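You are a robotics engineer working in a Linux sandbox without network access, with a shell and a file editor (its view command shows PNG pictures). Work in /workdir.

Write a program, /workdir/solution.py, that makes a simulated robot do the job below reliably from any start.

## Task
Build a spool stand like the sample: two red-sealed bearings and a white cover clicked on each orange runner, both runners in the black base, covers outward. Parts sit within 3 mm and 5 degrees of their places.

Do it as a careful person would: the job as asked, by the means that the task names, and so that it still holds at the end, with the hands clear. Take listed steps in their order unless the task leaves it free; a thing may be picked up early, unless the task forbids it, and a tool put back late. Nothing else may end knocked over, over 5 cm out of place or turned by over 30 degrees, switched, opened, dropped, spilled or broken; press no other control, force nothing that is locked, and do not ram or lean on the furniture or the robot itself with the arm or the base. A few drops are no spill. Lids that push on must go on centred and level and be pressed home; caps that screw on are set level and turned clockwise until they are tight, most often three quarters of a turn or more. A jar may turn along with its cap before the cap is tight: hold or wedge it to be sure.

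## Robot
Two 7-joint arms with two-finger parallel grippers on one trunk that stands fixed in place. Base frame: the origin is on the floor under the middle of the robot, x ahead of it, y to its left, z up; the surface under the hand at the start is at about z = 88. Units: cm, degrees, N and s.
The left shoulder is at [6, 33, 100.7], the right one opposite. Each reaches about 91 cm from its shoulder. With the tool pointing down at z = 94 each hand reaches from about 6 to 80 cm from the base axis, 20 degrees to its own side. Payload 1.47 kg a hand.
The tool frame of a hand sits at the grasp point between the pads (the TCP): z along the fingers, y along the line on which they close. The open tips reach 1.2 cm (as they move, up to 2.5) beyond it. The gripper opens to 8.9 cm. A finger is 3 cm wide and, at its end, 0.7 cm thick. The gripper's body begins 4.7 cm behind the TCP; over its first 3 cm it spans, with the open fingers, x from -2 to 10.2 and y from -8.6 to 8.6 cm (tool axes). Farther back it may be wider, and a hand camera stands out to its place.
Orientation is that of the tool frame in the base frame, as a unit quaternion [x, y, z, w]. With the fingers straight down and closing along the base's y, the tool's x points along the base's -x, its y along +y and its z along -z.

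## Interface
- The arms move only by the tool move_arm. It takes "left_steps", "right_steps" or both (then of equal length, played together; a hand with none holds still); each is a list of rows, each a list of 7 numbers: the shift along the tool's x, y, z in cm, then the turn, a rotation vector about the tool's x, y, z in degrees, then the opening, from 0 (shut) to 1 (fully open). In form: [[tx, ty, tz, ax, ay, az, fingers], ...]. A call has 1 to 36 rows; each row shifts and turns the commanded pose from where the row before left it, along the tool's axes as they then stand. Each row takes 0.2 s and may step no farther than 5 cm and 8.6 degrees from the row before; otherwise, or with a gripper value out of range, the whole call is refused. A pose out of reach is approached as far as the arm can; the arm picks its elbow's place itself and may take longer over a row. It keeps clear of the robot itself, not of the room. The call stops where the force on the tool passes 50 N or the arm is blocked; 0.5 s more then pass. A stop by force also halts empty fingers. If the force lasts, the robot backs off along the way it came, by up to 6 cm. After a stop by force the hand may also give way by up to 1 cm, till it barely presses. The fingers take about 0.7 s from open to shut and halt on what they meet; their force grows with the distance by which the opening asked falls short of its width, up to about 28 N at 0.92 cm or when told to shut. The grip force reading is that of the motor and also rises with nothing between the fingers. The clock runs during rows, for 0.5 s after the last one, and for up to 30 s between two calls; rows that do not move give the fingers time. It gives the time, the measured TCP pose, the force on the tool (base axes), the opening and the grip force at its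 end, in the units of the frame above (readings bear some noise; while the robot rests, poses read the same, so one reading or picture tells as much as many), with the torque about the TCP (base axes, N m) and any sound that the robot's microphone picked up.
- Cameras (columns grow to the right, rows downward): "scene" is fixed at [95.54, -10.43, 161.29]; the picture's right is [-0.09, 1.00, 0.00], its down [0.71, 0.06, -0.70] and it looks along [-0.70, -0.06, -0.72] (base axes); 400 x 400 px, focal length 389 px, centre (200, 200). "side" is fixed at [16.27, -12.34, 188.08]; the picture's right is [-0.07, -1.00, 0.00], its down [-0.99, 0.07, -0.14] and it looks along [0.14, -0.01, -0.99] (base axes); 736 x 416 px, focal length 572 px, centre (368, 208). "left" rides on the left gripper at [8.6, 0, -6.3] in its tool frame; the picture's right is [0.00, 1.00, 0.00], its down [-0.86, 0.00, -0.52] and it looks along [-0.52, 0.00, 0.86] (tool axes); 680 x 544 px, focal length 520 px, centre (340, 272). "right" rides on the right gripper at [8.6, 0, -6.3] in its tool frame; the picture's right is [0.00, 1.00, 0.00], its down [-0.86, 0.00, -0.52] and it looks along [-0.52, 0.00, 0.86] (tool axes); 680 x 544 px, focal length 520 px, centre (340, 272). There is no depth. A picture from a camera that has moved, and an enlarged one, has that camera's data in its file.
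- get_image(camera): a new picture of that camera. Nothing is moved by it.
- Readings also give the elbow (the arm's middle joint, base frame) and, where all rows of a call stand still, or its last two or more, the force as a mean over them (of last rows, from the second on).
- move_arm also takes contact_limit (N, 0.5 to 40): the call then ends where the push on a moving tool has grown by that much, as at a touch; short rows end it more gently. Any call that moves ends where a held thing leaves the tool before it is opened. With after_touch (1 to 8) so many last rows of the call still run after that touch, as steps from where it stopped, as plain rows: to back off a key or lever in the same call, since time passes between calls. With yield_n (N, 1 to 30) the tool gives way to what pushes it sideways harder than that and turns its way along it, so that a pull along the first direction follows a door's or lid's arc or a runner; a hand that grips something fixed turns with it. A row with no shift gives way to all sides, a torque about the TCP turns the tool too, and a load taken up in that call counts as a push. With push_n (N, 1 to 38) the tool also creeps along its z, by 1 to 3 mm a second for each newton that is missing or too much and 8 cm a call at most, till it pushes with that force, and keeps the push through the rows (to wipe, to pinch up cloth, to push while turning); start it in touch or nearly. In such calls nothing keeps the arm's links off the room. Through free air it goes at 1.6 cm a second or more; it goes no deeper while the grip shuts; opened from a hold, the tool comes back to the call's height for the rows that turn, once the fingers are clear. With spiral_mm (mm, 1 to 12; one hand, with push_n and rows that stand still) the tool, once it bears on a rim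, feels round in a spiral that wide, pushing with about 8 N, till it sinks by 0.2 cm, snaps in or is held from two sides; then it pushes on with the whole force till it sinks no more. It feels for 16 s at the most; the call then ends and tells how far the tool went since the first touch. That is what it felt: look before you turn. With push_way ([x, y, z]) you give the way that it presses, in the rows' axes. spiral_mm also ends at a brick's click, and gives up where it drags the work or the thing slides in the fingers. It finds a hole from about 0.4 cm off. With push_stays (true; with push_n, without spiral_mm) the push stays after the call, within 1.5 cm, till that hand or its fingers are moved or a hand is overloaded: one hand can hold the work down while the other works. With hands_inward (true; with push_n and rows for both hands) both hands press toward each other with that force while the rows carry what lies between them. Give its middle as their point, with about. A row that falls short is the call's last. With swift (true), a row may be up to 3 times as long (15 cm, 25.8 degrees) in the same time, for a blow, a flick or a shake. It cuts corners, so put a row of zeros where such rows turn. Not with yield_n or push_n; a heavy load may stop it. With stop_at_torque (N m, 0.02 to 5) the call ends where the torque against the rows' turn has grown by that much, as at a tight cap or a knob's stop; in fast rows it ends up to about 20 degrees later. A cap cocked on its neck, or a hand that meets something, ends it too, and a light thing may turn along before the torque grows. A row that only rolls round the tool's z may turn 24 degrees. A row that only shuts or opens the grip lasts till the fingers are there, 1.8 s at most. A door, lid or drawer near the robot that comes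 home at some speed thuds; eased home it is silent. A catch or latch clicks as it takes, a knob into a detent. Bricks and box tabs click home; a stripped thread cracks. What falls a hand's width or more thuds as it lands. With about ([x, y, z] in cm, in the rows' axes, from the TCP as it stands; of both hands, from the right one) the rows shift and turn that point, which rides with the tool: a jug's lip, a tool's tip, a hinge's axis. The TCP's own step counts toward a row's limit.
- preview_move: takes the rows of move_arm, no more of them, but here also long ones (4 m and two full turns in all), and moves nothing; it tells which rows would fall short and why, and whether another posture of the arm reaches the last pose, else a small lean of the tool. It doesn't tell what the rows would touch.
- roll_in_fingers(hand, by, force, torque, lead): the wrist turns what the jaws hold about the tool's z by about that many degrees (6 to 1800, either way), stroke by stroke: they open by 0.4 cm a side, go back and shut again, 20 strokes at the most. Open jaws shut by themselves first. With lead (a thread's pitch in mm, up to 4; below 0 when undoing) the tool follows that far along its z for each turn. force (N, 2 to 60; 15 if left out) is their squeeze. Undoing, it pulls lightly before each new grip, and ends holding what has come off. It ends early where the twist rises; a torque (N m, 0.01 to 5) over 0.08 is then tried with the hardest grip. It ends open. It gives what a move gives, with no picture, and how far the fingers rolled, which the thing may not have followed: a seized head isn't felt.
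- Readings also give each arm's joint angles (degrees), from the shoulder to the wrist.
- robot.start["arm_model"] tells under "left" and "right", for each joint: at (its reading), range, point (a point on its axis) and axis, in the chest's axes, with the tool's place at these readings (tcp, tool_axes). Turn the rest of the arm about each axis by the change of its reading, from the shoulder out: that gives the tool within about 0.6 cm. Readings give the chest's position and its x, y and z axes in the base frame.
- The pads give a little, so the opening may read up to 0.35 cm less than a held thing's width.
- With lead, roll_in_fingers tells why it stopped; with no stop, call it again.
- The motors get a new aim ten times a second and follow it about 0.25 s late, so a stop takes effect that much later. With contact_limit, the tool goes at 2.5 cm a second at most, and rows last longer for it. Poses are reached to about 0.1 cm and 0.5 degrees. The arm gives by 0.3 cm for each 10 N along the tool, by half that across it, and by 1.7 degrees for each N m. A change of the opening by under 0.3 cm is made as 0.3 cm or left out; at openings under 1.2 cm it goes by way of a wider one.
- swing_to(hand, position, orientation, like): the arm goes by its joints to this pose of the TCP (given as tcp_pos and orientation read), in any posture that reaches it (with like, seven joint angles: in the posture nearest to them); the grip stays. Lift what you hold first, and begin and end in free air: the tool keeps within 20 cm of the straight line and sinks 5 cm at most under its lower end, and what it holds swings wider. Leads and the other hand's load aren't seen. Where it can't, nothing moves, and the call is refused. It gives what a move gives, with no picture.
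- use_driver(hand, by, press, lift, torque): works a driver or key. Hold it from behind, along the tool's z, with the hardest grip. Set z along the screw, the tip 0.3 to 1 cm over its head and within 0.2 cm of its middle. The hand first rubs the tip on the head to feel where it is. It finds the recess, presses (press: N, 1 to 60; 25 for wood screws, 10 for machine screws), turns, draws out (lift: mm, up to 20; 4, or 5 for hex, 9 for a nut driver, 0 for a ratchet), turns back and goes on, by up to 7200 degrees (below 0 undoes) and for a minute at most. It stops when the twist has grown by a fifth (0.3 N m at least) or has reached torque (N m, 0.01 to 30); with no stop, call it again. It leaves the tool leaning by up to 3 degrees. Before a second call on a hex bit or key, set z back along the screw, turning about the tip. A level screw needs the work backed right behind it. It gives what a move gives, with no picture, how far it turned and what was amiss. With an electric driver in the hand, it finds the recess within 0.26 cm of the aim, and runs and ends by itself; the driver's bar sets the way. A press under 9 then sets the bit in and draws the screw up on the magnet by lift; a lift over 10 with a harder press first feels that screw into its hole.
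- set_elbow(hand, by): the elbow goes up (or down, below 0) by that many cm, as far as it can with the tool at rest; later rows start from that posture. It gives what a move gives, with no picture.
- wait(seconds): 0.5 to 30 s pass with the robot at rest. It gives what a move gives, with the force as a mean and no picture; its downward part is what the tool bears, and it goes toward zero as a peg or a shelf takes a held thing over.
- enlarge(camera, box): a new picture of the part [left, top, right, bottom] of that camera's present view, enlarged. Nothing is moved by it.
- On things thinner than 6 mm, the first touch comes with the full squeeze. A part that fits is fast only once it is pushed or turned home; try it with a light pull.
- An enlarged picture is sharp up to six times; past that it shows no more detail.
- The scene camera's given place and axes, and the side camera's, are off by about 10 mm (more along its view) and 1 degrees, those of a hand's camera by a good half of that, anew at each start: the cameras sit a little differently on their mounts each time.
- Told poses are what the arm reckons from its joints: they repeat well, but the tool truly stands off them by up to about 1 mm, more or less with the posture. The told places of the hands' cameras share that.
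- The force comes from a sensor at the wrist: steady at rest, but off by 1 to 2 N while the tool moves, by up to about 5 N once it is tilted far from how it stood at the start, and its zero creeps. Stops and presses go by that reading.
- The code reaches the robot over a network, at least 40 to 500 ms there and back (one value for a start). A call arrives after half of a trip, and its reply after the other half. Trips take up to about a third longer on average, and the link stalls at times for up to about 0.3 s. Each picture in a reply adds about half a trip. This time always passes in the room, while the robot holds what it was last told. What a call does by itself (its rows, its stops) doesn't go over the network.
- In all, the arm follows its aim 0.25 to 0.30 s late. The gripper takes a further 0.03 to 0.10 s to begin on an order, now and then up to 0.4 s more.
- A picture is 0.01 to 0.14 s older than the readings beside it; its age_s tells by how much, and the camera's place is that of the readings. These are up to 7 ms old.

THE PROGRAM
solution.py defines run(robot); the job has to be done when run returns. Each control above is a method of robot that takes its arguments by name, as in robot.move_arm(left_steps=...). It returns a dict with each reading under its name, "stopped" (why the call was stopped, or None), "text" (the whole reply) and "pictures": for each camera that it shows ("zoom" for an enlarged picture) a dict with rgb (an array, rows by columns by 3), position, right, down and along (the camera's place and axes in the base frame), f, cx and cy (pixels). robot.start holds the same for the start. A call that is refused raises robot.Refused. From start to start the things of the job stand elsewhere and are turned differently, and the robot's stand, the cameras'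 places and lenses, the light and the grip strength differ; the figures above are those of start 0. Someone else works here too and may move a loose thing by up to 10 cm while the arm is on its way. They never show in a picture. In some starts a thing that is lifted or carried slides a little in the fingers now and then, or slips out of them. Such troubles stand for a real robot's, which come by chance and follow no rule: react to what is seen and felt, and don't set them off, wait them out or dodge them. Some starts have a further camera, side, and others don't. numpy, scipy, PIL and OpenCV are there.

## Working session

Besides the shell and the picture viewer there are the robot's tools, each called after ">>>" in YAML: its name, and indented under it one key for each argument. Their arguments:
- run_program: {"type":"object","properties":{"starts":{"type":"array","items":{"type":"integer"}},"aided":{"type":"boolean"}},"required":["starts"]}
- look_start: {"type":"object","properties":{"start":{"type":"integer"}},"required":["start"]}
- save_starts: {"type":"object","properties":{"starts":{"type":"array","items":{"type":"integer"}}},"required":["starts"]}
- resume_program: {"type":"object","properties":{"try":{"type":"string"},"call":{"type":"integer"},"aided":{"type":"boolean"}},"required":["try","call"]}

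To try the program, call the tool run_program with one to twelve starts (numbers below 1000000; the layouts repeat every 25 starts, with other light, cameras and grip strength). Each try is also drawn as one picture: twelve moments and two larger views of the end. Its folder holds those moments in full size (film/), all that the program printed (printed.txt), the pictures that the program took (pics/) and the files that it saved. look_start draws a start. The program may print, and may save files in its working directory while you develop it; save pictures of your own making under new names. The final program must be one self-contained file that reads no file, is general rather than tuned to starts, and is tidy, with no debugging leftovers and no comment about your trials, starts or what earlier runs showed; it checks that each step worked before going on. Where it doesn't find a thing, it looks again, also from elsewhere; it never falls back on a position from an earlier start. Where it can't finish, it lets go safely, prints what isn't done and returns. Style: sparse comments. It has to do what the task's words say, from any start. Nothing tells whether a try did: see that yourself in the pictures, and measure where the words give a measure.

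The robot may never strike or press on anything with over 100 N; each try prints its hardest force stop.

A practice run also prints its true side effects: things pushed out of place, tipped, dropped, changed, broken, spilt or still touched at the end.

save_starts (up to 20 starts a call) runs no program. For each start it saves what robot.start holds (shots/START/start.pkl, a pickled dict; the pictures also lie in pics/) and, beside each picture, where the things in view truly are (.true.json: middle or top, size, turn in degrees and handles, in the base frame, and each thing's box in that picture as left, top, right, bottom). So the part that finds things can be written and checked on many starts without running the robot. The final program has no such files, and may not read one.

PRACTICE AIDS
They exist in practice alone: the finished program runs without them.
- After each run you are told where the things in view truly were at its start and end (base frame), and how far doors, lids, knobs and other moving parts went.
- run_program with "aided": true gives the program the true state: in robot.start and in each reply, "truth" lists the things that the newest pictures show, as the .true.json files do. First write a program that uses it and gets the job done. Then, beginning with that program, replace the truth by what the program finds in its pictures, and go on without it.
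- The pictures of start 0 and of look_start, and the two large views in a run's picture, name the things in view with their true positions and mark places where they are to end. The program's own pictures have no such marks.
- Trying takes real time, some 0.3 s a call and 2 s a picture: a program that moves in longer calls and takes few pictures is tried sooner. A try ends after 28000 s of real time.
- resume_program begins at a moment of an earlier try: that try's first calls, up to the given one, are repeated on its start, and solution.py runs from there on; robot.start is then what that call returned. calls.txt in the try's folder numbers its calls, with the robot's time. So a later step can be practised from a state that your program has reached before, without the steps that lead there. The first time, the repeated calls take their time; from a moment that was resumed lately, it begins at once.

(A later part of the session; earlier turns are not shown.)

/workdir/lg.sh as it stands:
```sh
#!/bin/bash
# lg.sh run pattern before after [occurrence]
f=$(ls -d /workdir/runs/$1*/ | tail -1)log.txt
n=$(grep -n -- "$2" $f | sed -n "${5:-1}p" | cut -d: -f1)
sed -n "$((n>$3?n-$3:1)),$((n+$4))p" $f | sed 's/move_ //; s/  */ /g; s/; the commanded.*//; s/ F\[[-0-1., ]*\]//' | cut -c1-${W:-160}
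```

>>> run_program:
  starts: [7000,7001,7002,7003,7004,7005,7006,7007,7008,7009,7010,7011]
  aided: true

```text
start 7000: the program ran to its end; ended at 817 s after 332 calls; force stops 0; side effects: none; picture: runs/034_start7000/film.png
truly, at the start (base frame, cm): stand base middle [40.3, -16.2, 88.7], turned 86.0 degrees; runner middle [29.6, -0.4, 89.1], turned -116.0 degrees; red-sealed bearing middle [31.6, -43.3, 88.3], turned 8.0 degrees; red-sealed bearing middle [27.3, 17.2, 88.3], turned 62.0 degrees; runner middle [44.8, 10.0, 89.1], turned -91.0 degrees; red-sealed bearing middle [37.9, -1.5, 88.3], turned -121.0 degrees; red-sealed bearing middle [29.1, -14.8, 88.3], turned 55.0 degrees; runner cover middle [28.6, -24.6, 88.5], turned 41.0 degrees; runner cover middle [54.6, -18.4, 88.5], turned -14.0 degrees; sample stand middle [40.7, -47.0, 90.8], turned -110.0 degrees; printed pulley middle [64.5, -31.2, 88.5], turned -90.0 degrees; ball bearing middle [66.3, -40.4, 88.3], turned -90.0 degrees; ball bearing middle [67.8, -36.2, 88.3], turned -90.0 degrees; printed pulley middle [66.0, -27.0, 88.5], turned -90.0 degrees; spares case latch middle [55.6, 17.0, 96.5], slid to 0.0 (shut 0.0, open 2.6); spares case lid middle [61.6, 12.7, 97.7], turned to -0.0 degrees (shut 0.0, open 96.0)
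truly, at the end (base frame, cm): stand base middle [40.4, -16.1, 88.7], turned 86.0 degrees; runner middle [38.4, -16.0, 90.8], turned -94.0 degrees; red-sealed bearing middle [42.8, -12.1, 92.4], turned -93.0 degrees; red-sealed bearing middle [42.3, -20.5, 92.4], turned -93.0 degrees; runner middle [42.5, -16.2, 90.8], turned 87.0 degrees; red-sealed bearing middle [38.5, -11.8, 92.4], turned -94.0 degrees; red-sealed bearing middle [38.0, -20.2, 92.4], turned 86.0 degrees; runner cover middle [43.5, -16.3, 91.3], turned 87.0 degrees; runner cover middle [37.3, -15.9, 91.3], turned -94.0 degrees; blue plug middle [29.6, 44.9, 88.5], turned -90.0 degrees; sample stand middle [40.7, -47.0, 90.8], turned -110.0 degrees; spares case latch middle [55.6, 17.0, 96.5], slid to 0.0 (shut 0.0, open 2.6); steel parts dish middle [63.5, 36.5, 90.1], turned -90.0 degrees; spares case lid middle [61.6, 12.7, 97.7], turned to -0.0 degrees (shut 0.0, open 96.0); printed pulley middle [64.5, -31.2, 88.5], turned -90.0 degrees; spares case middle [61.4, 12.9, 92.4], turned -125.0 degrees
truly, parts that move: spares case latch slides from 0 (shut) to 26 (open) mm: 0 at the start, 0 to 0 on the way, 0 at the end; spares case lid turns from 0 (shut) to 96 (open) degrees: -0 at the start, -0 to -0 on the way, -0 at the end; printer door turns from 0 (shut) to 100 (open) degrees: 57.1 at the start, 57.1 to 57.1 on the way, 57.1 at the end
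JUDGE [[0.07, 0.08], [0.04, 0.04], [0.08, 0.08, 0.09, 0.08]]
calls 331 cpu 253 overhang 0.3

start 7001: the program ran to its end; ended at 607 s after 308 calls; force stops 0; side effects: none; picture: runs/034_start7001/film.png
truly, at the start (base frame, cm): stand base middle [67.1, -10.5, 88.7], turned -150.0 degrees; runner middle [53.5, 0.9, 89.1], turned 64.0 degrees; red-sealed bearing middle [54.5, -9.3, 88.3], turned -112.0 degrees; red-sealed bearing middle [82.0, -1.3, 88.3], turned -41.0 degrees; runner middle [63.0, 7.6, 89.1], turned -88.0 degrees; red-sealed bearing middle [49.1, -15.2, 88.3], turned 158.0 degrees; red-sealed bearing middle [69.3, 8.0, 88.3], turned 156.0 degrees; runner cover middle [54.1, -27.1, 88.5], turned -105.0 degrees; runner cover middle [67.8, -28.0, 88.5], turned 33.0 degrees; sample stand middle [60.9, -42.9, 90.8], turned -119.0 degrees
truly, at the end (base frame, cm): stand base middle [67.1, -10.7, 88.7], turned -150.0 degrees; runner middle [66.1, -8.9, 90.8], turned -150.0 degrees; red-sealed bearing middle [69.7, -6.7, 92.4], turned 30.0 degrees; red-sealed bearing middle [71.8, -10.5, 92.4], turned 30.0 degrees; runner middle [68.1, -12.5, 90.8], turned 30.0 degrees; red-sealed bearing middle [62.4, -10.9, 92.4], turned 30.0 degrees; red-sealed bearing middle [64.5, -14.7, 92.4], turned 30.0 degrees; runner cover middle [68.6, -13.4, 91.3], turned 30.0 degrees; runner cover middle [65.6, -8.0, 91.3], turned -150.0 degrees; blue plug middle [54.7, 49.9, 88.5], turned -90.0 degrees; sample stand middle [60.9, -42.9, 90.8], turned -119.0 degrees
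truly, parts that move: spares case latch slides from 0 (shut) to 26 (open) mm: 0 at the start, 0 to 0 on the way, 0 at the end; spares case lid turns from 0 (shut) to 96 (open) degrees: -0 at the start, -0 to -0 on the way, -0 at the end; printer door turns from 0 (shut) to 100 (open) degrees: 57.1 at the start, 57.1 to 57.1 on the way, 57.1 at the end
JUDGE [[0.05, 0.05], [0.07, 0.07], [0.06, 0.07, 0.07, 0.06]]
calls 307 cpu 139 overhang 0.8

start 7002: the program ran to its end; ended at 700 s after 379 calls; force stops 0; side effects: none; picture: runs/034_start7002/film.png
truly, at the start (base frame, cm): stand base middle [53.0, -19.1, 88.7], turned -1.0 degrees; runner middle [33.6, 19.6, 89.1], turned -127.0 degrees; red-sealed bearing middle [33.7, -18.5, 88.3], turned 28.0 degrees; red-sealed bearing middle [49.3, 2.9, 88.3], turned 44.0 degrees; runner middle [45.4, 13.3, 89.1], turned -108.0 degrees; red-sealed bearing middle [39.6, -18.3, 88.3], turned 5.0 degrees; red-sealed bearing middle [39.1, 2.9, 88.3], turned 96.0 degrees; runner cover middle [42.4, -3.9, 88.5], turned -7.0 degrees; runner cover middle [57.8, -6.5, 88.5], turned -3.0 degrees; sample stand middle [39.6, -39.4, 90.8], turned -146.0 degrees; spares case latch middle [60.6, 22.0, 96.5], slid to 0.0 (shut 0.0, open 2.6); spares case lid middle [66.6, 17.7, 97.7], turned to -0.0 degrees (shut 0.0, open 96.0); spares case middle [66.4, 17.9, 92.4], turned -125.0 degrees; printer door middle [79.3, 2.9, 105.3], turned to 57.1 degrees (shut 0.0, open 100.0)
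truly, at the end (base frame, cm): stand base middle [53.0, -19.1, 88.7], turned -1.0 degrees; runner middle [53.1, -17.1, 90.8], turned 179.0 degrees; red-sealed bearing middle [57.2, -21.3, 92.4], turned 179.0 degrees; red-sealed bearing middle [48.9, -16.9, 92.4], turned 179.0 degrees; runner middle [53.0, -21.2, 90.8], turned -1.0 degrees; red-sealed bearing middle [48.8, -21.2, 92.4], turned -1.0 degrees; red-sealed bearing middle [57.3, -17.0, 92.4], turned 179.0 degrees; runner cover middle [53.1, -16.0, 91.3], turned 179.0 degrees; runner cover middle [53.0, -22.2, 91.3], turned -1.0 degrees; sample stand middle [39.6, -39.4, 90.8], turned -146.0 degrees; blue plug middle [34.7, 49.9, 88.5], turned -90.0 degrees; spares case latch middle [60.6, 22.0, 96.5], slid to 0.0 (shut 0.0, open 2.6); spares case lid middle [66.6, 17.7, 97.7], turned to -0.0 degrees (shut 0.0, open 96.0)
truly, parts that move: spares case latch slides from 0 (shut) to 26 (open) mm: 0 at the start, 0 to 0 on the way, 0 at the end; spares case lid turns from 0 (shut) to 96 (open) degrees: -0 at the start, -0 to -0 on the way, -0 at the end; printer door turns from 0 (shut) to 100 (open) degrees: 57.1 at the start, 57.1 to 57.1 on the way, 57.1 at the end; black screwdriver trigger slides from 0 (shut) to 5 (open) mm: -0 at the start, -0 to -0 on the way, -0 at the end
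Setback: the left hand cannot get the bearing onto its seat.
Setback: the left hand cannot get the bearing onto its seat.
JUDGE [[0.09, 0.07], [0.06, 0.07], [0.06, 0.09, 0.08, 0.07]]
calls 378 cpu 154 overhang -0.1

start 7003: the program ran to its end; ended at 734 s after 318 calls; force stops 0; side effects: none; picture: runs/034_start7003/film.png
truly, at the start (base frame, cm): stand base middle [70.1, -9.1, 88.7], turned -17.0 degrees; runner middle [55.2, -0.7, 89.1], turned 179.0 degrees; red-sealed bearing middle [49.2, -12.0, 88.3], turned 30.0 degrees; red-sealed bearing middle [76.6, -20.0, 88.3], turned 12.0 degrees; runner middle [65.6, 10.1, 89.1], turned -109.0 degrees; red-sealed bearing middle [53.2, 13.2, 88.3], turned -118.0 degrees; red-sealed bearing middle [56.0, -27.4, 88.3], turned 63.0 degrees; runner cover middle [72.4, -25.5, 88.5], turned -2.0 degrees; runner cover middle [62.7, -22.7, 88.5], turned -90.0 degrees
truly, at the end (base frame, cm): stand base middle [63.0, -11.8, 88.7], turned -17.0 degrees; runner middle [62.4, -13.8, 90.8], turned -17.0 degrees; red-sealed bearing middle [58.4, -12.6, 92.4], turned 163.0 degrees; red-sealed bearing middle [59.7, -8.5, 92.4], turned -17.0 degrees; runner middle [63.6, -9.8, 90.8], turned 163.0 degrees; red-sealed bearing middle [66.4, -15.1, 92.4], turned -17.0 degrees; red-sealed bearing middle [67.7, -11.0, 92.4], turned -17.0 degrees; runner cover middle [64.0, -8.8, 91.3], turned 163.0 degrees; runner cover middle [62.1, -14.8, 91.3], turned -17.0 degrees; blue plug middle [54.7, 49.9, 88.5], turned -90.0 degrees
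truly, parts that move: spares case latch slides from 0 (shut) to 26 (open) mm: 0 at the start, 0 to 0 on the way, 0 at the end; spares case lid turns from 0 (shut) to 96 (open) degrees: -0 at the start, -0 to -0 on the way, -0 at the end; printer door turns from 0 (shut) to 100 (open) degrees: 57.1 at the start, 57.1 to 57.1 on the way, 57.1 at the end
JUDGE [[0.05, 0.05], [0.11, 0.05], [0.08, 0.11, 0.05, 0.07]]
calls 317 cpu 179 overhang -0.2

start 7004: the program ran to its end; ended at 656 s after 313 calls; force stops 0; side effects: none; picture: runs/034_start7004/film.png
truly, at the start (base frame, cm): stand base middle [60.4, -9.8, 88.7], turned -90.0 degrees; runner middle [36.1, 5.4, 89.1], turned -111.0 degrees; red-sealed bearing middle [49.0, -24.6, 88.3], turned 96.0 degrees; red-sealed bearing middle [47.3, -29.0, 88.3], turned 169.0 degrees; runner middle [47.9, 10.6, 89.1], turned -86.0 degrees; red-sealed bearing middle [47.8, -8.9, 88.3], turned 117.0 degrees; red-sealed bearing middle [53.0, 0.1, 88.3], turned -50.0 degrees; runner cover middle [34.5, -21.7, 88.5], turned -84.0 degrees; runner cover middle [36.8, -8.2, 88.5], turned -99.0 degrees; spares case latch middle [60.6, 22.0, 96.5], slid to 0.0 (shut 0.0, open 2.6); sample stand middle [43.4, -41.3, 90.8], turned -103.0 degrees; spares case lid middle [66.6, 17.7, 97.7], turned to -0.0 degrees (shut 0.0, open 96.0); spares case middle [66.4, 17.9, 92.4], turned -125.0 degrees; printer door middle [79.3, 2.9, 105.3], turned to 57.1 degrees (shut 0.0, open 100.0)
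truly, at the end (base frame, cm): stand base middle [60.6, -9.6, 88.7], turned -90.0 degrees; runner middle [58.5, -9.6, 90.8], turned -90.0 degrees; red-sealed bearing middle [62.8, -13.8, 92.4], turned -90.0 degrees; red-sealed bearing middle [62.7, -5.4, 92.4], turned 90.0 degrees; runner middle [62.6, -9.6, 90.8], turned 90.0 degrees; red-sealed bearing middle [58.4, -5.4, 92.4], turned 90.0 degrees; red-sealed bearing middle [58.4, -13.8, 92.4], turned 90.0 degrees; runner cover middle [63.7, -9.6, 91.3], turned 90.0 degrees; runner cover middle [57.4, -9.6, 91.3], turned -90.0 degrees; sample stand middle [43.4, -41.3, 90.8], turned -103.0 degrees; blue plug middle [34.6, 49.9, 88.5], turned -90.0 degrees; spares case latch middle [60.6, 22.0, 96.5], slid to 0.0 (shut 0.0, open 2.6); spares case lid middle [66.6, 17.7, 97.7], turned to -0.0 degrees (shut 0.0, open 96.0)
truly, parts that move: spares case latch slides from 0 (shut) to 26 (open) mm: 0 at the start, 0 to 0 on the way, 0 at the end; spares case lid turns from 0 (shut) to 96 (open) degrees: -0 at the start, -0 to -0 on the way, -0 at the end; printer door turns from 0 (shut) to 100 (open) degrees: 57.1 at the start, 57.1 to 57.1 on the way, 57.1 at the end
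JUDGE [[0.06, 0.06], [0.04, 0.11], [0.07, 0.07, 0.07, 0.07]]
calls 309 cpu 180 overhang 0.3

start 7005: the program ran to its end; ended at 815 s after 369 calls; force stops 0; side effects: none; picture: runs/034_start7005/film.png
truly, at the start (base frame, cm): stand base middle [80.0, -11.1, 88.7], turned 56.0 degrees; runner middle [56.0, -0.3, 89.1], turned -96.0 degrees; red-sealed bearing middle [54.6, 8.9, 88.3], turned -9.0 degrees; red-sealed bearing middle [70.2, -15.7, 88.3], turned 168.0 degrees; runner middle [62.8, 13.8, 89.1], turned -107.0 degrees; red-sealed bearing middle [65.3, -1.3, 88.3], turned -129.0 degrees; red-sealed bearing middle [56.6, -12.9, 88.3], turned 72.0 degrees; runner cover middle [53.2, -32.3, 88.5], turned -68.0 degrees; runner cover middle [72.4, -24.3, 88.5], turned 157.0 degrees
truly, at the end (base frame, cm): stand base middle [65.3, -18.0, 88.7], turned 56.0 degrees; runner middle [67.0, -19.1, 90.8], turned 55.0 degrees; red-sealed bearing middle [69.5, -15.8, 92.4], turned -125.0 degrees; red-sealed bearing middle [61.1, -20.2, 92.4], turned 55.0 degrees; runner middle [63.6, -16.8, 90.8], turned -125.0 degrees; red-sealed bearing middle [64.7, -22.7, 92.4], turned 55.0 degrees; red-sealed bearing middle [65.9, -13.3, 92.4], turned 56.0 degrees; runner cover middle [62.7, -16.2, 91.3], turned -125.0 degrees; runner cover middle [67.9, -19.8, 91.3], turned 55.0 degrees; blue plug middle [54.6, 49.9, 88.5], turned -90.0 degrees; sample stand middle [67.0, -41.6, 90.8], turned -123.0 degrees
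truly, parts that move: spares case latch slides from 0 (shut) to 26 (open) mm: 0 at the start, 0 to 0 on the way, 0 at the end; spares case lid turns from 0 (shut) to 96 (open) degrees: -0 at the start, -0 to -0 on the way, -0 at the end; printer door turns from 0 (shut) to 100 (open) degrees: 57.1 at the start, 57.1 to 57.1 on the way, 57.1 at the end; black screwdriver trigger slides from 0 (shut) to 5 (open) mm: -0 at the start, -0 to -0 on the way, -0 at the end
Setback: a runner has moved.
Setback: the left hand cannot get the bearing onto its seat.
JUDGE [[0.06, 0.06], [0.08, 0.08], [0.12, 0.12, 0.06, 0.06]]
calls 368 cpu 197 overhang -0.4

start 7006: the program ran to its end; ended at 638 s after 329 calls; force stops 0; side effects: none; picture: runs/034_start7006/film.png
truly, at the start (base frame, cm): stand base middle [48.8, -8.1, 88.7], turned 157.0 degrees; runner middle [33.9, 13.6, 89.1], turned 83.0 degrees; red-sealed bearing middle [48.8, 23.1, 88.3], turned -154.0 degrees; red-sealed bearing middle [33.0, -18.1, 88.3], turned 36.0 degrees; runner middle [45.0, 10.5, 89.1], turned -106.0 degrees; red-sealed bearing middle [38.7, -29.1, 88.3], turned -3.0 degrees; red-sealed bearing middle [33.8, 1.8, 88.3], turned 3.0 degrees; runner cover middle [33.5, -8.9, 88.5], turned 43.0 degrees; runner cover middle [48.2, -23.4, 88.5], turned 27.0 degrees; sample stand middle [45.0, -39.6, 90.8], turned -110.0 degrees; spares case latch middle [60.6, 22.0, 96.5], slid to 0.0 (shut 0.0, open 2.6); spares case lid middle [66.6, 17.7, 97.7], turned to -0.0 degrees (shut 0.0, open 96.0); spares case middle [66.4, 17.9, 92.4], turned -125.0 degrees; printed pulley middle [69.5, -26.2, 88.5], turned -90.0 degrees; printed pulley middle [71.0, -22.0, 88.5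], turned -90.0 degrees
truly, at the end (base frame, cm): stand base middle [48.8, -8.1, 88.7], turned 157.0 degrees; runner middle [49.6, -6.2, 90.8], turned 157.0 degrees; red-sealed bearing middle [45.8, -4.4, 92.4], turned 157.0 degrees; red-sealed bearing middle [44.1, -8.4, 92.4], turned -23.0 degrees; runner middle [48.0, -10.0, 90.8], turned -23.0 degrees; red-sealed bearing middle [51.9, -11.7, 92.4], turned -23.0 degrees; red-sealed bearing middle [53.5, -7.8, 92.4], turned 157.0 degrees; runner cover middle [50.0, -5.2, 91.3], turned 157.0 degrees; runner cover middle [47.6, -10.9, 91.3], turned -23.0 degrees; sample stand middle [45.0, -39.6, 90.8], turned -110.0 degrees; blue plug middle [34.7, 49.9, 88.5], turned -90.0 degrees; spares case latch middle [60.6, 22.0, 96.5], slid to 0.0 (shut 0.0, open 2.6); spares case lid middle [66.6, 17.7, 97.7], turned to -0.0 degrees (shut 0.0, open 96.0)
truly, parts that move: spares case latch slides from 0 (shut) to 26 (open) mm: 0 at the start, 0 to 0 on the way, 0 at the end; spares case lid turns from 0 (shut) to 96 (open) degrees: -0 at the start, -0 to -0 on the way, -0 at the end; printer door turns from 0 (shut) to 100 (open) degrees: 57.1 at the start, 57.1 to 57.1 on the way, 57.1 at the end
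JUDGE [[0.03, 0.03], [0.06, 0.07], [0.1, 0.06, 0.08, 0.06]]
calls 325 cpu 156 overhang 0.6

start 7007: the program ran to its end; ended at 838 s after 471 calls; force stops 0; side effects: ss cover on the floor; picture: runs/034_start7007/film.png
truly, at the start (base frame, cm): stand base middle [77.2, -11.7, 88.7], turned -98.0 degrees; runner middle [53.8, -8.7, 89.1], turned -108.0 degrees; red-sealed bearing middle [63.8, -20.6, 88.3], turned -38.0 degrees; red-sealed bearing middle [67.3, -15.8, 88.3], turned -44.0 degrees; runner middle [64.0, -6.3, 89.1], turned -103.0 degrees; red-sealed bearing middle [56.3, 15.6, 88.3], turned 51.0 degrees; red-sealed bearing middle [65.6, 12.7, 88.3], turned -105.0 degrees; runner cover middle [54.8, -22.3, 88.5], turned 177.0 degrees; runner cover middle [64.2, -33.0, 88.5], turned -176.0 degrees
truly, at the end (base frame, cm): stand base middle [77.2, -11.7, 88.7], turned -98.0 degrees; runner middle [54.0, -8.6, 89.1], turned -108.0 degrees; red-sealed bearing middle [63.8, -20.6, 88.3], turned -38.0 degrees; red-sealed bearing middle [56.9, -5.1, 89.2], turned -108.0 degrees; runner middle [64.0, -6.3, 89.1], turned -103.0 degrees; red-sealed bearing middle [54.3, -13.2, 89.2], turned 108.0 degrees; red-sealed bearing middle [65.6, 12.7, 88.3], turned -105.0 degrees; runner cover middle [27.3, 4.7, 0.5], turned -108.0 degrees; runner cover middle [64.2, -33.0, 88.5], turned -176.0 degrees; blue plug middle [54.7, 44.9, 88.5], turned -90.0 degrees
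truly, parts that move: printer door turns from 0 (shut) to 100 (open) degrees: 57.1 at the start, 57.1 to 57.1 on the way, 57.1 at the end; spares case latch slides from 0 (shut) to 26 (open) mm: 0 at the start, 0 to 0 on the way, 0 at the end; spares case lid turns from 0 (shut) to 96 (open) degrees: -0 at the start, -0 to -0 on the way, -0 at the end; black screwdriver trigger slides from 0 (shut) to 5 (open) mm: -0 at the start, -0 to -0 on the way, -0 at the end
Setback: the right hand cannot get the bearing onto its seat.
Setback: the left hand cannot get the bearing onto its seat.
Setback: a bearing slipped out of the left hand.
Setback: the left hand cannot get the bearing onto its seat.
Setback: a cover slipped out of the right hand.
Setback: a cover cannot be found.
Setback: a cover cannot be found.
Setback: a cover cannot be found.
Setback: a cover cannot be found.
Setback: a cover cannot be found.
Setback: a cover cannot be found.
Setback: a cover cannot be found.
Setback: a cover cannot be found.
Setback: a cover cannot be found.
Setback: a cover cannot be found.
Setback: a cover cannot be found.
Setback: a cover cannot be found.
Setback: a cover cannot be found.
Setback: a cover cannot be found.
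Setback: a cover cannot be found.
Setback: a cover cannot be found.
Not finished, as the work no longer gets on: 2 bearing(s) not mounted, 2 cover(s) not mounted, 2 runner(s) not mounted.
JUDGE [[21.42, 12.4], [97.63, 24.06], [12.52, 19.16, 20.58, 22.7]]
calls 470 cpu 190 overhang -0.2

start 7008: the program ran to its end; ended at 822 s after 368 calls; force stops 0; side effects: none; picture: runs/034_start7008/film.png
truly, at the start (base frame, cm): stand base middle [68.3, -8.3, 88.7], turned -6.0 degrees; runner middle [55.9, 10.2, 89.1], turned -100.0 degrees; red-sealed bearing middle [55.6, -4.1, 88.3], turned 67.0 degrees; red-sealed bearing middle [65.5, -22.5, 88.3], turned -140.0 degrees; runner middle [69.4, 10.7, 89.1], turned -100.0 degrees; red-sealed bearing middle [68.5, -34.3, 88.3], turned -32.0 degrees; red-sealed bearing middle [55.0, -9.6, 88.3], turned 102.0 degrees; runner cover middle [56.6, -21.3, 88.5], turned -87.0 degrees; runner cover middle [76.1, -22.8, 88.5], turned -100.0 degrees; sample stand middle [58.5, -39.8, 90.8], turned -116.0 degrees
truly, at the end (base frame, cm): stand base middle [63.3, -11.8, 88.7], turned -5.0 degrees; runner middle [63.1, -13.9, 90.8], turned -5.0 degrees; red-sealed bearing middle [58.9, -13.6, 92.4], turned 175.0 degrees; red-sealed bearing middle [67.7, -10.1, 92.4], turned 175.0 degrees; runner middle [63.5, -9.8, 90.8], turned 175.0 degrees; red-sealed bearing middle [59.3, -9.3, 92.4], turned 175.0 degrees; red-sealed bearing middle [67.3, -14.4, 92.4], turned 175.0 degrees; runner cover middle [63.0, -14.9, 91.3], turned -5.0 degrees; runner cover middle [63.6, -8.7, 91.3], turned 175.0 degrees; sample stand middle [58.5, -39.8, 90.8], turned -116.0 degrees
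truly, parts that move: spares case latch slides from 0 (shut) to 26 (open) mm: 0 at the start, 0 to 0 on the way, 0 at the end; spares case lid turns from 0 (shut) to 96 (open) degrees: -0 at the start, -0 to -0 on the way, -0 at the end; printer door turns from 0 (shut) to 100 (open) degrees: 57.1 at the start, 57.1 to 57.1 on the way, 57.1 at the end; left belt tension knob turns from 0 (shut) to 180 (open) degrees: 180 at the start, 180 to 180 on the way, 180 at the end; lamp key slides from 0 (shut) to 2 (open) mm: -0 at the start, -0 to -0 on the way, -0 at the end
Setback: the right hand cannot get the bearing onto its seat.
JUDGE [[0.07, 0.06], [0.05, 0.05], [0.06, 0.09, 0.05, 0.1]]
calls 367 cpu 183 overhang -0.2

start 7009: the program ran to its end; ended at 689 s after 321 calls; force stops 0; side effects: none; picture: runs/034_start7009/film.png
truly, at the start (base frame, cm): stand base middle [51.2, -6.5, 88.7], turned 57.0 degrees; runner middle [35.4, 15.9, 89.1], turned 73.0 degrees; red-sealed bearing middle [37.4, -10.1, 88.3], turned 62.0 degrees; red-sealed bearing middle [38.7, -3.6, 88.3], turned -101.0 degrees; runner middle [47.6, 13.6, 89.1], turned -75.0 degrees; red-sealed bearing middle [38.0, 1.2, 88.3], turned 158.0 degrees; red-sealed bearing middle [57.0, -19.0, 88.3], turned 125.0 degrees; runner cover middle [34.2, -24.8, 88.5], turned -73.0 degrees; runner cover middle [45.4, -25.1, 88.5], turned 116.0 degrees; spares case latch middle [60.6, 22.0, 96.5], slid to 0.0 (shut 0.0, open 2.6); spares case lid middle [66.6, 17.7, 97.7], turned to -0.0 degrees (shut 0.0, open 96.0); spares case middle [66.4, 17.9, 92.4], turned -125.0 degrees; sample stand middle [47.0, -41.9, 90.8], turned -125.0 degrees; printer door middle [79.3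, 2.9, 105.3], turned to 57.1 degrees (shut 0.0, open 100.0)
truly, at the end (base frame, cm): stand base middle [51.3, -6.3, 88.7], turned 58.0 degrees; runner middle [49.5, -5.2, 90.8], turned -123.0 degrees; red-sealed bearing middle [50.8, -11.0, 92.4], turned 57.0 degrees; red-sealed bearing middle [47.2, -8.7, 92.4], turned 57.0 degrees; runner middle [53.0, -7.4, 90.8], turned 57.0 degrees; red-sealed bearing middle [51.7, -1.7, 92.4], turned 57.0 degrees; red-sealed bearing middle [55.4, -3.9, 92.4], turned -123.0 degrees; runner cover middle [48.6, -4.7, 91.3], turned -123.0 degrees; runner cover middle [53.9, -8.0, 91.3], turned 57.0 degrees; blue plug middle [34.7, 49.9, 88.5], turned -90.0 degrees; sample stand middle [47.0, -41.9, 90.8], turned -125.0 degrees; spares case latch middle [60.6, 22.0, 96.5], slid to 0.0 (shut 0.0, open 2.6); spares case lid middle [66.6, 17.7, 97.7], turned to -0.0 degrees (shut 0.0, open 96.0)
truly, parts that move: spares case latch slides from 0 (shut) to 26 (open) mm: 0 at the start, 0 to 0 on the way, 0 at the end; spares case lid turns from 0 (shut) to 96 (open) degrees: -0 at the start, -0 to -0 on the way, -0 at the end; printer door turns from 0 (shut) to 100 (open) degrees: 57.1 at the start, 57.1 to 57.1 on the way, 57.1 at the end; black screwdriver trigger slides from 0 (shut) to 5 (open) mm: -0 at the start, -0 to -0 on the way, -0 at the end
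Setback: a cover has moved.
JUDGE [[0.07, 0.05], [0.09, 0.08], [0.1, 0.07, 0.12, 0.07]]
calls 320 cpu 190 overhang 0.4

start 7010: the program ran to its end; ended at 942 s after 440 calls; force stops 0; side effects: none; picture: runs/034_start7010/film.png
truly, at the start (base frame, cm): stand base middle [68.0, -7.0, 88.7], turned -90.0 degrees; runner middle [79.9, -4.3, 89.1], turned 87.0 degrees; red-sealed bearing middle [70.1, -20.4, 88.3], turned 159.0 degrees; red-sealed bearing middle [64.1, 17.9, 88.3], turned -20.0 degrees; runner middle [57.8, 1.8, 89.1], turned -90.0 degrees; red-sealed bearing middle [57.0, -8.4, 88.3], turned -169.0 degrees; red-sealed bearing middle [52.5, -15.1, 88.3], turned -139.0 degrees; runner cover middle [53.6, -26.5, 88.5], turned -84.0 degrees; runner cover middle [62.3, -22.4, 88.5], turned 66.0 degrees; sample stand middle [68.2, -38.5, 90.8], turned -138.0 degrees
truly, at the end (base frame, cm): stand base middle [63.2, -11.9, 88.7], turned -90.0 degrees; runner middle [61.1, -11.9, 90.8], turned -90.0 degrees; red-sealed bearing middle [61.0, -7.7, 92.4], turned 90.0 degrees; red-sealed bearing middle [61.0, -16.1, 92.4], turned 90.0 degrees; runner middle [65.2, -11.8, 90.8], turned 90.0 degrees; red-sealed bearing middle [65.4, -16.0, 92.4], turned 90.0 degrees; red-sealed bearing middle [65.3, -7.6, 92.4], turned 90.0 degrees; runner cover middle [66.3, -11.8, 91.3], turned 90.0 degrees; runner cover middle [60.1, -11.9, 91.3], turned -90.0 degrees
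truly, parts that move: spares case latch slides from 0 (shut) to 26 (open) mm: 0 at the start, 0 to 0 on the way, 0 at the end; spares case lid turns from 0 (shut) to 96 (open) degrees: -0 at the start, -0 to -0 on the way, -0 at the end; printer door turns from 0 (shut) to 100 (open) degrees: 57.1 at the start, 57.1 to 57.1 on the way, 57.1 at the end; lamp key slides from 0 (shut) to 2 (open) mm: -0 at the start, -0 to -0 on the way, -0 at the end; black screwdriver trigger slides from 0 (shut) to 5 (open) mm: -0 at the start, -0 to -0 on the way, -0 at the end
Setback: a bearing slipped out of the right hand.
Setback: the right hand missed a bearing.
Setback: a bearing slipped out of the right hand.
Setback: a cover slipped out of the right hand.
JUDGE [[0.06, 0.12], [0.11, 0.04], [0.07, 0.07, 0.13, 0.11]]
calls 439 cpu 199 overhang -0.5

start 7011: the program ran to its end; ended at 835 s after 439 calls; force stops 0; side effects: none; picture: runs/034_start7011/film.png
truly, at the start (base frame, cm): stand base middle [65.3, -12.3, 88.7], turned -87.0 degrees; runner middle [49.3, 12.4, 89.1], turned 23.0 degrees; red-sealed bearing middle [60.3, 8.0, 88.3], turned -135.0 degrees; red-sealed bearing middle [65.5, 4.6, 88.3], turned -111.0 degrees; runner middle [50.6, -1.0, 89.1], turned -102.0 degrees; red-sealed bearing middle [52.3, -15.0, 88.3], turned 30.0 degrees; red-sealed bearing middle [74.2, -11.6, 88.3], turned -60.0 degrees; runner cover middle [50.5, -30.1, 88.5], turned 53.0 degrees; runner cover middle [66.8, -27.5, 88.5], turned 175.0 degrees; spares case latch middle [75.6, 17.0, 96.5], slid to 0.0 (shut 0.0, open 2.6)
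truly, at the end (base frame, cm): stand base middle [65.6, -12.1, 88.7], turned -86.0 degrees; runner middle [63.5, -12.2, 90.8], turned -86.0 degrees; red-sealed bearing middle [63.1, -8.1, 92.4], turned 94.0 degrees; red-sealed bearing middle [68.0, -16.1, 92.4], turned -86.0 degrees; runner middle [67.6, -11.9, 90.8], turned 94.0 degrees; red-sealed bearing middle [63.7, -16.4, 92.4], turned -86.0 degrees; red-sealed bearing middle [67.4, -7.7, 92.4], turned -86.0 degrees; runner cover middle [62.4, -12.3, 91.3], turned -86.0 degrees; runner cover middle [68.7, -11.9, 91.3], turned 94.0 degrees; sample stand middle [58.9, -46.8, 90.8], turned -116.0 degrees
truly, parts that move: spares case latch slides from 0 (shut) to 26 (open) mm: 0 at the start, 0 to 0 on the way, 0 at the end; printer door turns from 0 (shut) to 100 (open) degrees: 57.1 at the start, 57.1 to 57.1 on the way, 57.1 at the end; upper lamp neck turns from -25 (shut) to 25 (open) degrees: 0 at the start, 0 to 0 on the way, 0 at the end; spares case lid turns from 0 (shut) to 96 (open) degrees: -0 at the start, -0 to -0 on the way, -0 at the end; black screwdriver trigger slides from 0 (shut) to 5 (open) mm: -0 at the start, -0 to -0 on the way, -0 at the end; lamp key slides from 0 (shut) to 2 (open) mm: -0 at the start, -0 to -0 on the way, -0 at the end
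Setback: a bearing slipped out of the left hand.
Setback: the left hand cannot get the bearing onto its seat.
Setback: a bearing slipped out of the right hand.
Setback: the right hand cannot get the bearing onto its seat.
JUDGE [[0.08, 0.08], [0.12, 0.04], [0.1, 0.08, 0.09, 0.08]]
calls 438 cpu 215 overhang 0.2
```

```bash
cd /workdir; for k in bearing cover runner; do echo $k: $(cat runs/034_*/log.txt | grep "BARE $k" | awk '{print $3}' | sort -n | tr '\n' ' '); done; for d in runs/034_*; do echo $(basename $d) $(grep -h "FORCED feel" $d/log.txt | awk '{print $4}' | cut -d'(' -f1) $(grep "cam \[" $d/log.txt | awk '{print $NF}') touches: $(awk '/> take_stock/{n++} n<=2' $d/log.txt | grep TOUCH | sed -E 's/.*\(([0-9.-]+),([0-9.-]+),([0-9.]+) .*/\3/' | head -6); done
```

```text
bearing: 0.0 0.0 0.0 0.0 0.0 0.0 0.0 0.0 0.0 0.0 0.0 0.0 0.0 0.0 0.0 0.0 0.0 0.0 0.0 0.0 0.0 0.0 0.0 0.0 0.054 0.085 0.091 0.092 0.097 0.097 0.103 0.125 0.127 0.13 0.133 0.134 0.134 0.135 0.137 0.139 0.14 0.142 0.147 0.147 0.149 0.15 0.151 0.152 0.152 0.152 0.153 0.153 0.154 0.154 0.155 0.155 0.155 0.156 0.156 0.157 0.157 0.157 0.158 0.158 0.158 0.16 0.161 0.161 0.161 0.162 0.162 0.163 0.164 0.164 0.164 0.164 0.165 0.165 0.166 0.166 0.168 0.168 0.169 0.173 0.179 0.182 0.185 0.187 0.19 0.191 0.194
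cover: 0.001 0.003 0.004 0.011 0.019 0.02 0.025 0.026 0.031 0.036 0.046 0.05 0.05 0.051 0.053 0.055 0.056 0.058 0.064 0.069 0.071 0.075
runner: 0.01 0.012 0.016 0.017 0.017 0.024 0.026 0.03 0.032 0.033 0.034 0.034 0.034 0.04 0.043 0.054 0.054 0.063 0.065 0.067 0.079 0.085 0.089 0.125
034_start7000 runner bearing 87.992 88.041 touches: 92.10 90.49 91.21 90.52
034_start7001 runner 88.048 88.044 touches: 90.54 92.13 90.53
034_start7002 cover 88.025 88.043 touches: 90.52 91.62 90.52
034_start7003 bearing base 88.036 88.066 touches: 91.21 90.51 92.04 90.54
034_start7004 runner bearing 88.021 88.01 touches: 92.11 90.51 91.20 90.49
034_start7005 runner 88.056 88.067 touches: 90.53 92.13 90.54
034_start7006 base cover 87.955 88.054 touches: 91.95 90.44 91.30 90.54
034_start7007 bearing base 88.092 88.053 touches: 91.23 90.56 90.53
034_start7008 runner bearing 88.027 88.078 touches: 92.08 90.51 90.57
034_start7009 88.047 88.068 touches: 90.53 90.56
034_start7010 base cover 88.011 88.04 touches: 91.97 90.49 91.61 90.52
034_start7011 bearing base 88.053 88.043 touches: 90.53 91.99 90.52
```

```bash
cd /workdir && W=170 ./lg.sh 034_start7007 "a cover slipped" 26 6; grep -m1 "edge" runs/034_start7007/log.txt | cut -c1-100;  grep "edge" runs/034_start7007/log.txt | tail -1 | cut -c1-100
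```

```text
 #211 379.8 r (54.27,-13.25,93.66 y94.8 t179.8) w2.2 j7=-84 e-23,128 7 
 fit#212 <genexpr> (54.26,-13.17,91.28 y57.5 t0.2) d[-0.03 0.03 0.02][-0.13 0.14 -0. ] s1.00 n194
 fit#212 <genexpr> (54.26,-13.17,91.28 y57.5 t0.2) d[-0.03 0.03 0.02][-0.13 0.14 -0. ] s1.00 n194
 BARE bearing 0.0 212
 #213 381.5 r (54.29,-13.18,92.89 y94.3 t179.9) w2.2 j7=-84 e-23,127 
 #214 385.1 r (54.38,-13.18,91.37 y94.3 t179.9) F[-0.1, 0.2, 0.8] w2.2 j7=-85 e-22,127 8 TOUCH 
 #215 386.4 r (54.28,-13.20,91.37 y94.3 t179.9) F[0.0, 0.2, 0.1] w2.85 j7=-85 e-22,127 
 #216 387.4 r (54.31,-13.21,95.87 y94.3 t179.9) F[0.2, 0.3, 0.0] w2.85 j7=-82 e-24,128 
 #217 389.0 r (54.05,-9.74,100.18 y94.3 t179.9) F[-0.1, 0.5, 0.1] w2.85 j7=-78 e-23,128 
 fit#218 refit (52.77,-8.24,88.10 y-107.6 t0.0) d[0.01 0.03 0. ][ 0. 0. -0.04] s0.90 n327
 sits axle 2 True s0.94 n82 d[ 0.01 0.01 -0.01]0.1
> pick R cover(54.97,-20.31,88.00 y176.9 t0.0) grip(w3.68 lean0 x-0.0)
 #219 392.0 r (54.05,-9.75,100.17 y94.3 t179.9) F[0.2, 0.1, 0.1] w5.95 j7=-78 e-23,128 
 #220 393.0 r (54.02,-9.76,100.96 y94.3 t179.9) F[0.0, 0.2, 0.1] w5.95 j7=-78 e-24,128 
 #221 395.2 swing r (54.10,-9.79,101.03 y94.2 t179.7) F[0.0, 0.3, 0.0] w5.95 j7=-69 e-28,128 
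 #222 398.5 r (53.57,-22.07,100.99 y-3.2 t179.7) F[-0.1, 0.0, -0.2] w5.95 j7=16 e-31,130 
 #223 400.2 r (53.63,-22.05,99.49 y-3.0 t179.7) F[0.2, 0.1, 0.2] w5.95 j7=16 e-31,130 7 
 fit#224 refit (54.90,-20.44,88.04 y176.8 t0.0) d[0.06 0.14 0.04][ 0. 0. -0.04] s0.97 n280
 #225 401.8 r (53.63,-22.05,99.51 y-3.0 t179.7) F[0.1, 0.2, 0.2] w4.77 j7=16 e-31,130 
 #226 403.1 r (54.82,-22.22,95.49 y-3.0 t179.7) F[0.0, 0.1, 0.2] w4.77 j7=14 e-31,129 
 #227 405.9 r (54.85,-22.26,90.47 y-3.1 t179.6) F[0.0, 0.2, 0.4] w4.77 j7=14 e-30,129 7 
 #228 407.0 r (54.86,-22.24,90.50 y-3.0 t179.8) F[0.4, 0.3, 0.7] w3.69 j7=14 e-30,129 
 #229 408.3 r (54.79,-22.26,92.99 y-3.1 t179.8) F[0.0, 0.3, -0.4] w3.69 j7=15 e-31,129 
> mount R runner(52.77,-8.24,88.10 y-107.6 t0.0) cover 
 #230 409.3 r (54.80,-22.24,93.97 y-3.1 t179.7) F[0.0, 0.2, -0.4] w3.69 j7=15 e-30,129 
 #231 412.3 r (47.76,-5.08,100.21 y72.3 t179.5) F[0.3, -0.2, 0.1] w2.45 j7=-38 e-29,130 stopped in row 12 (right hand): the held thing left the tool
Setback: a cover slipped out of the right hand.
> find cover(47.77,-5.07,88.00 y-107.7 t0.0)
 #232 413.6 r (47.76,-5.10,100.20 y72.3 t179.5) F[0.1, 0.0, -0.2] w8.87 j7=-38 e-29,130 {'heard': 'thud'}
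> search R cover(47.77,-5.07,88.00 y-107.7 t0.0)
 #233 416.8 r (45.36,-5.59,114.20 y0.0 t149.0) F[0.6, 0.4, -0.5] w8.87 j7=47 e-34,130 
 #235 419.6 r (39.44,4.34,114.19 y0.1 t149.0) F[0.4, 0.4, -0.2] w8.87 j7=62 e-31,130 
 #237 422.4 r (51.28,-15.68,114.13 y0.1 t149.0) F[0.7, 0.4, -0.5] w8.87 j7=31 e-35,130 
  edge 44.0 cover(54.99,-20.06,88.00 y176.6 t0.0) runner(51.85,-8.32,88.00 y-107.5 t0.0) runner(63.1
  edge 43.0 base(77.07,-11.74,88.00 y82.1 t0.0) cover(54.97,-20.31,88.00 y176.9 t0.0) runner(62.82,-
```

```bash
cd /workdir && grep -n "risk_of_drop\|floor.edge\|plan.edge" src/[a-f]*.py; tail -22 src/z_dev.py; grep -h "BARE bearing 0.1[6-9]" runs/034_start7002/log.txt | head -2;  grep -H "BARE runner 0.125" runs/034_*/log.txt; for d in runs/034_*; do echo -n "$(grep '  edge' $d/log.txt | tail -1 | awk '{print $2}') "; done
```

```text
src/d_table.py:61:        self.heights[(self.heights == plan.TALL) & ((x > plan.edge + 40) | (abs(y) > 46))] = 40
src/d_table.py:62:        front = int((plan.edge + 2 - plan.CORNER[0]) / plan.CELL)
src/e_job.py:77:        if self.floor.edge is None:
src/e_job.py:159:        edge, self.floor.edge = self.floor.edge or 35.0, None
src/e_job.py:170:                self.survey(arm, [(max(self.floor.edge + ahead, 36), y, lean) for y in ys])
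src/e_job.py:196:        middle = np.array([self.floor.edge + 12, 12 * arm.sign - 4])
src/e_job.py:228:    def risk_of_drop(self, arm, tool, relief):
src/e_job.py:233:        return np.clip(self.floor.edge + 6 - centre[0], 0, 4.5) ** 2 / 3 + max(4 - relief.room(centre), 0) / 4
src/e_job.py:251:            return (self.effort(arm, pose, arm.opening, relief, 0) + self.risk_of_drop(arm, pose, relief)
src/e_job.py:322:            place = np.clip(x + dx, 34, self.floor.edge + 32), np.clip(y + dy, -34, 34)
src/e_job.py:408:        options = [(norm((pose - part.pose)[:3, 3]) / 10 + max(self.floor.edge + 10 - pose[0, 3], 0) / 3, pose)
src/e_job.py:483:            to_edge = max(self.floor.edge + 9 - centre[0], 0)
src/f_build.py:270:        for x, y in itertools.product(np.arange(max(self.floor.edge + 10, 42), 64, 4), range(-16, 13, 4)):
_run = run
def run(robot):
    _chains.update(right=Chain(robot.start, 'right'), left=Chain(robot.start, 'left'))
    try:
        _run(robot)
        r = robot.get_image(camera='scene')
        if 'truth' in r: _judge(r['truth'])
    except Exception: print('Not: crash', traceback.format_exc()[-330:])
    finally: pickle.dump(_fits[-60:], open('fits.pkl', 'wb')); _print('calls', _n[0], 'cpu', round(time.process_time()), 'overhang', round(_over[0], 1))
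_mount = Builder.mount; _misplaced = [0]
def _mm(self, arm, holder, seat, spin=0):
    if 5000 <= _start < 6000 and arm.load.kind == 'bearing' and _misplaced[0] < 3 and _rng.random() < 0.6:
        _misplaced[0] += 1
        place = shift(_rng.uniform(-4, 4), _rng.uniform(0.5, 3.5), 2.35) @ turn(z=spin)
        self.aim_at(arm, holder, place @ inv(arm.hold))
        self.travel(arm, holder.pose @ place @ inv(arm.hold), settle=2)
        print('FORCED on runner', place[:2, 3], list(holder.mounted)); o = arm.asked_opening
        arm.set_opening(arm.opening + 1.5)
        load, arm.load = arm.load, None
        arm.move(raised(arm.aim, 2)); arm.load = load; arm.set_opening(o); arm.check_load()
    return _mount(self, arm, holder, seat, spin)
Builder.mount = _mm
runs/034_start7001/log.txt:    BARE runner 0.125 251
23.0 45.0 27.0 43.0 27.0 44.0 28.0 43.0 44.0 28.0 43.0 41.0 
```

```bash
cd /workdir && sed -n '/def best_meeting/,/def hand_over/p; /def seat_effort/,/def base_effort/p' src/f_build.py; sed -n '/def put_down/,/def retreat/p; /def best_move/,/def topple/p' src/e_job.py
```

```text
    def seat_effort(self, arm, pose, seat, relief):
        opening = 4.8 if seat == 'cover' else 3.2
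        return min(self.effort(arm, pose @ tool, opening, relief) for tool in seat_tools(seat))

    def cover_effort(self, arm, runner, grip):
        return self.effort(arm, runner.pose @ SEATS['cover'] @ grip.tool, grip.opening, self.relief(runner))

    def place_runner(self, runner):
        """Carries a runner to a better spot if that saves trouble later."""
        giver, ends = self.other(self.taker), end_grips(runner)
        stock = {kind: sorted(self.all(kind), key=lambda part: norm(part.centre - runner.centre))
                 for kind in ('bearing', 'cover')}
        hands = {'cover': self.arms}
        for seat in empty_seats(runner):
            item = stock['cover' if seat == 'cover' else 'bearing'].pop(0)
            hands[seat] = [arm for arm in self.arms if self.takes(arm, item)] or self.arms

        def suits(pose, relief):
            cost = min(EXTRA_CARRY, *(self.effort(giver, pose @ grip.tool, grip.opening, relief) for grip in ends))
            for seat, able in hands.items():
                cost += min(self.seat_effort(arm, pose, seat, relief) + EXTRA_CARRY * (arm not in able)
                            for arm in self.arms)
            return cost

        staying = suits(runner.pose, self.relief(runner))
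        points = apply(runner.pose, runner.shape.points)
        if self.reserved and Relief(self.floor, self.reserved).room(points).min() < 0.5:
            staying += 2 * EXTRA_CARRY
        worth_it = staying > (BLOCKED + EXTRA_CARRY if runner.mounted else EXTRA_CARRY)
        return worth_it and self.relocate(runner, self.arms, suits, staying - 1.0)

    def base_effort(self, pose, relief):
    def best_meeting(self, part, arm, grip, edge):
        """A pose of the part in the air, and its cost, for this arm's grip and the other one's grip on the edge.

        The part is rolled so that each hand leans to its own side.
        """
        relief = self.relief(part)
        edge_up = np.array([0, -arm.sign, 1]) / np.sqrt(2)
        face_up = -np.sign(grip.tool[2, 2]) * np.array([0, arm.sign, 1]) / np.sqrt(2)
        rolled = frame(np.column_stack([np.cross(edge_up, face_up), edge_up, face_up]))

        def rest(pose):
            return (self.effort(arm, pose @ grip.tool, grip.opening, relief)
                    + self.effort(self.other(arm), pose @ edge, 4.5, relief))

        options = []
        for x, y in itertools.product(np.arange(max(self.floor.edge + 10, 42), 64, 4), range(-16, 13, 4)):
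            for swing in (0, -25, 25, -45, 45):
                cost = abs(swing) / 60 + abs(y + 2) / 20 + abs(x - 52) / 25 + max(7 - relief.room((x, y)), 0) / 5
                pose = shift(x, y, TABLE + 7.5) @ turn(z=swing) @ rolled
                options.append((cost, functools.partial(rest, pose), pose))
        return cheapest(options, BLOCKED, 120)

    def hand_over(self, giver, taker, meeting, grip, width):
    def put_down(self, arm, pose, measured=True):
        part = arm.load
        self.travel(arm, raised(pose, 2.5) @ inv(arm.hold), settle=2)
        if measured:
            self.measure_hold(arm)
            arm.move(raised(pose, 1.2) @ inv(arm.hold))
        arm.move(raised(pose, -0.4) @ inv(arm.hold), pace=0.2, touch=3)
        arm.release()
        part.pose, part.fallen = pose, False
        arm.back_off(4)

    def put_aside(self, arm):
        """Lays what the hand holds on the nearest free spot."""
        part = arm.load
        roll = min((0, 180, 50, -50), key=lambda roll: (turn(x=roll) @ inv(arm.hold))[2, 2])
        part.pose = part.shape.laid(part.pose, arm.table, roll)
        relief = self.relief(part, extra=self.reserved)

        def effort(pose):
            room = relief.room(apply(pose, part.shape.points)).min()
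            return self.effort(arm, pose @ inv(arm.hold), arm.opening + 1, relief) + max(3.5 - room, 0)

        options = [(norm((pose - part.pose)[:3, 3]) / 10 + max(self.floor.edge + 10 - pose[0, 3], 0) / 3, pose)
                   for pose in relief.free_poses(part, 2.5 if roll % 180 else 1.5, range(0, 360, 45))]
        pose, _ = cheapest((cost, lambda pose=pose: effort(pose), pose) for cost, pose in options)
        if pose is None:
            raise Trouble(f'there is no room for the {part.kind}')
        self.put_down(arm, pose, measured=False)
        part.lost = part.fallen = True

    def retreat(self, far):
    def best_move(self, part, takes, near, suits, enough=np.inf):
        """The best free pose to carry the part to: within reach of the arms in `near`, and as it `suits`."""
        relief = self.relief(part, extra=self.reserved)
        lying = inv(part.pose)

        def estimate(pose):
            centre = apply(pose, SHAPES[part.kind].centre)
            stretch = sum(max(norm((centre - arm.chain.shoulder)[:2]) - 61, 0) for arm in near)
            to_edge = max(self.floor.edge + 9 - centre[0], 0)
            swing = abs(heading((pose @ lying)[:3, 0]))
            return norm(centre - part.centre) / 25 + swing / 250 + stretch / 4 + to_edge / 8

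        def carry(pose):
            return min(((cost + self.effort(arm, pose @ grip.tool, grip.opening, relief), arm, grip)
                        for cost, arm, grip in takes), key=lambda way: way[0])

        def rest(pose):
            cost = suits(pose, relief)
            return cost if cost == np.inf else cost + carry(pose)[0]

        yaws = range(0, 360, 90 if part.kind == 'bearing' else 30)
        pose, cost = cheapest(((estimate(pose), lambda pose=pose: rest(pose), pose)
                               for pose in relief.free_poses(part, 1.5, yaws)), enough) if takes else (None, np.inf)
        return None if pose is None or carry(pose)[0] > BLOCKED + 2 else (*carry(pose)[1:], pose)

    def relocate(self, part, near, suits, enough=np.inf):
        move = self.best_move(part, self.any_takes(part), near, suits, enough)
        if move:
            arm, grip, pose = move
            self.pick(arm, part, grip)
            self.put_down(arm, pose)
        return bool(move)

    def topple(self, part):
```

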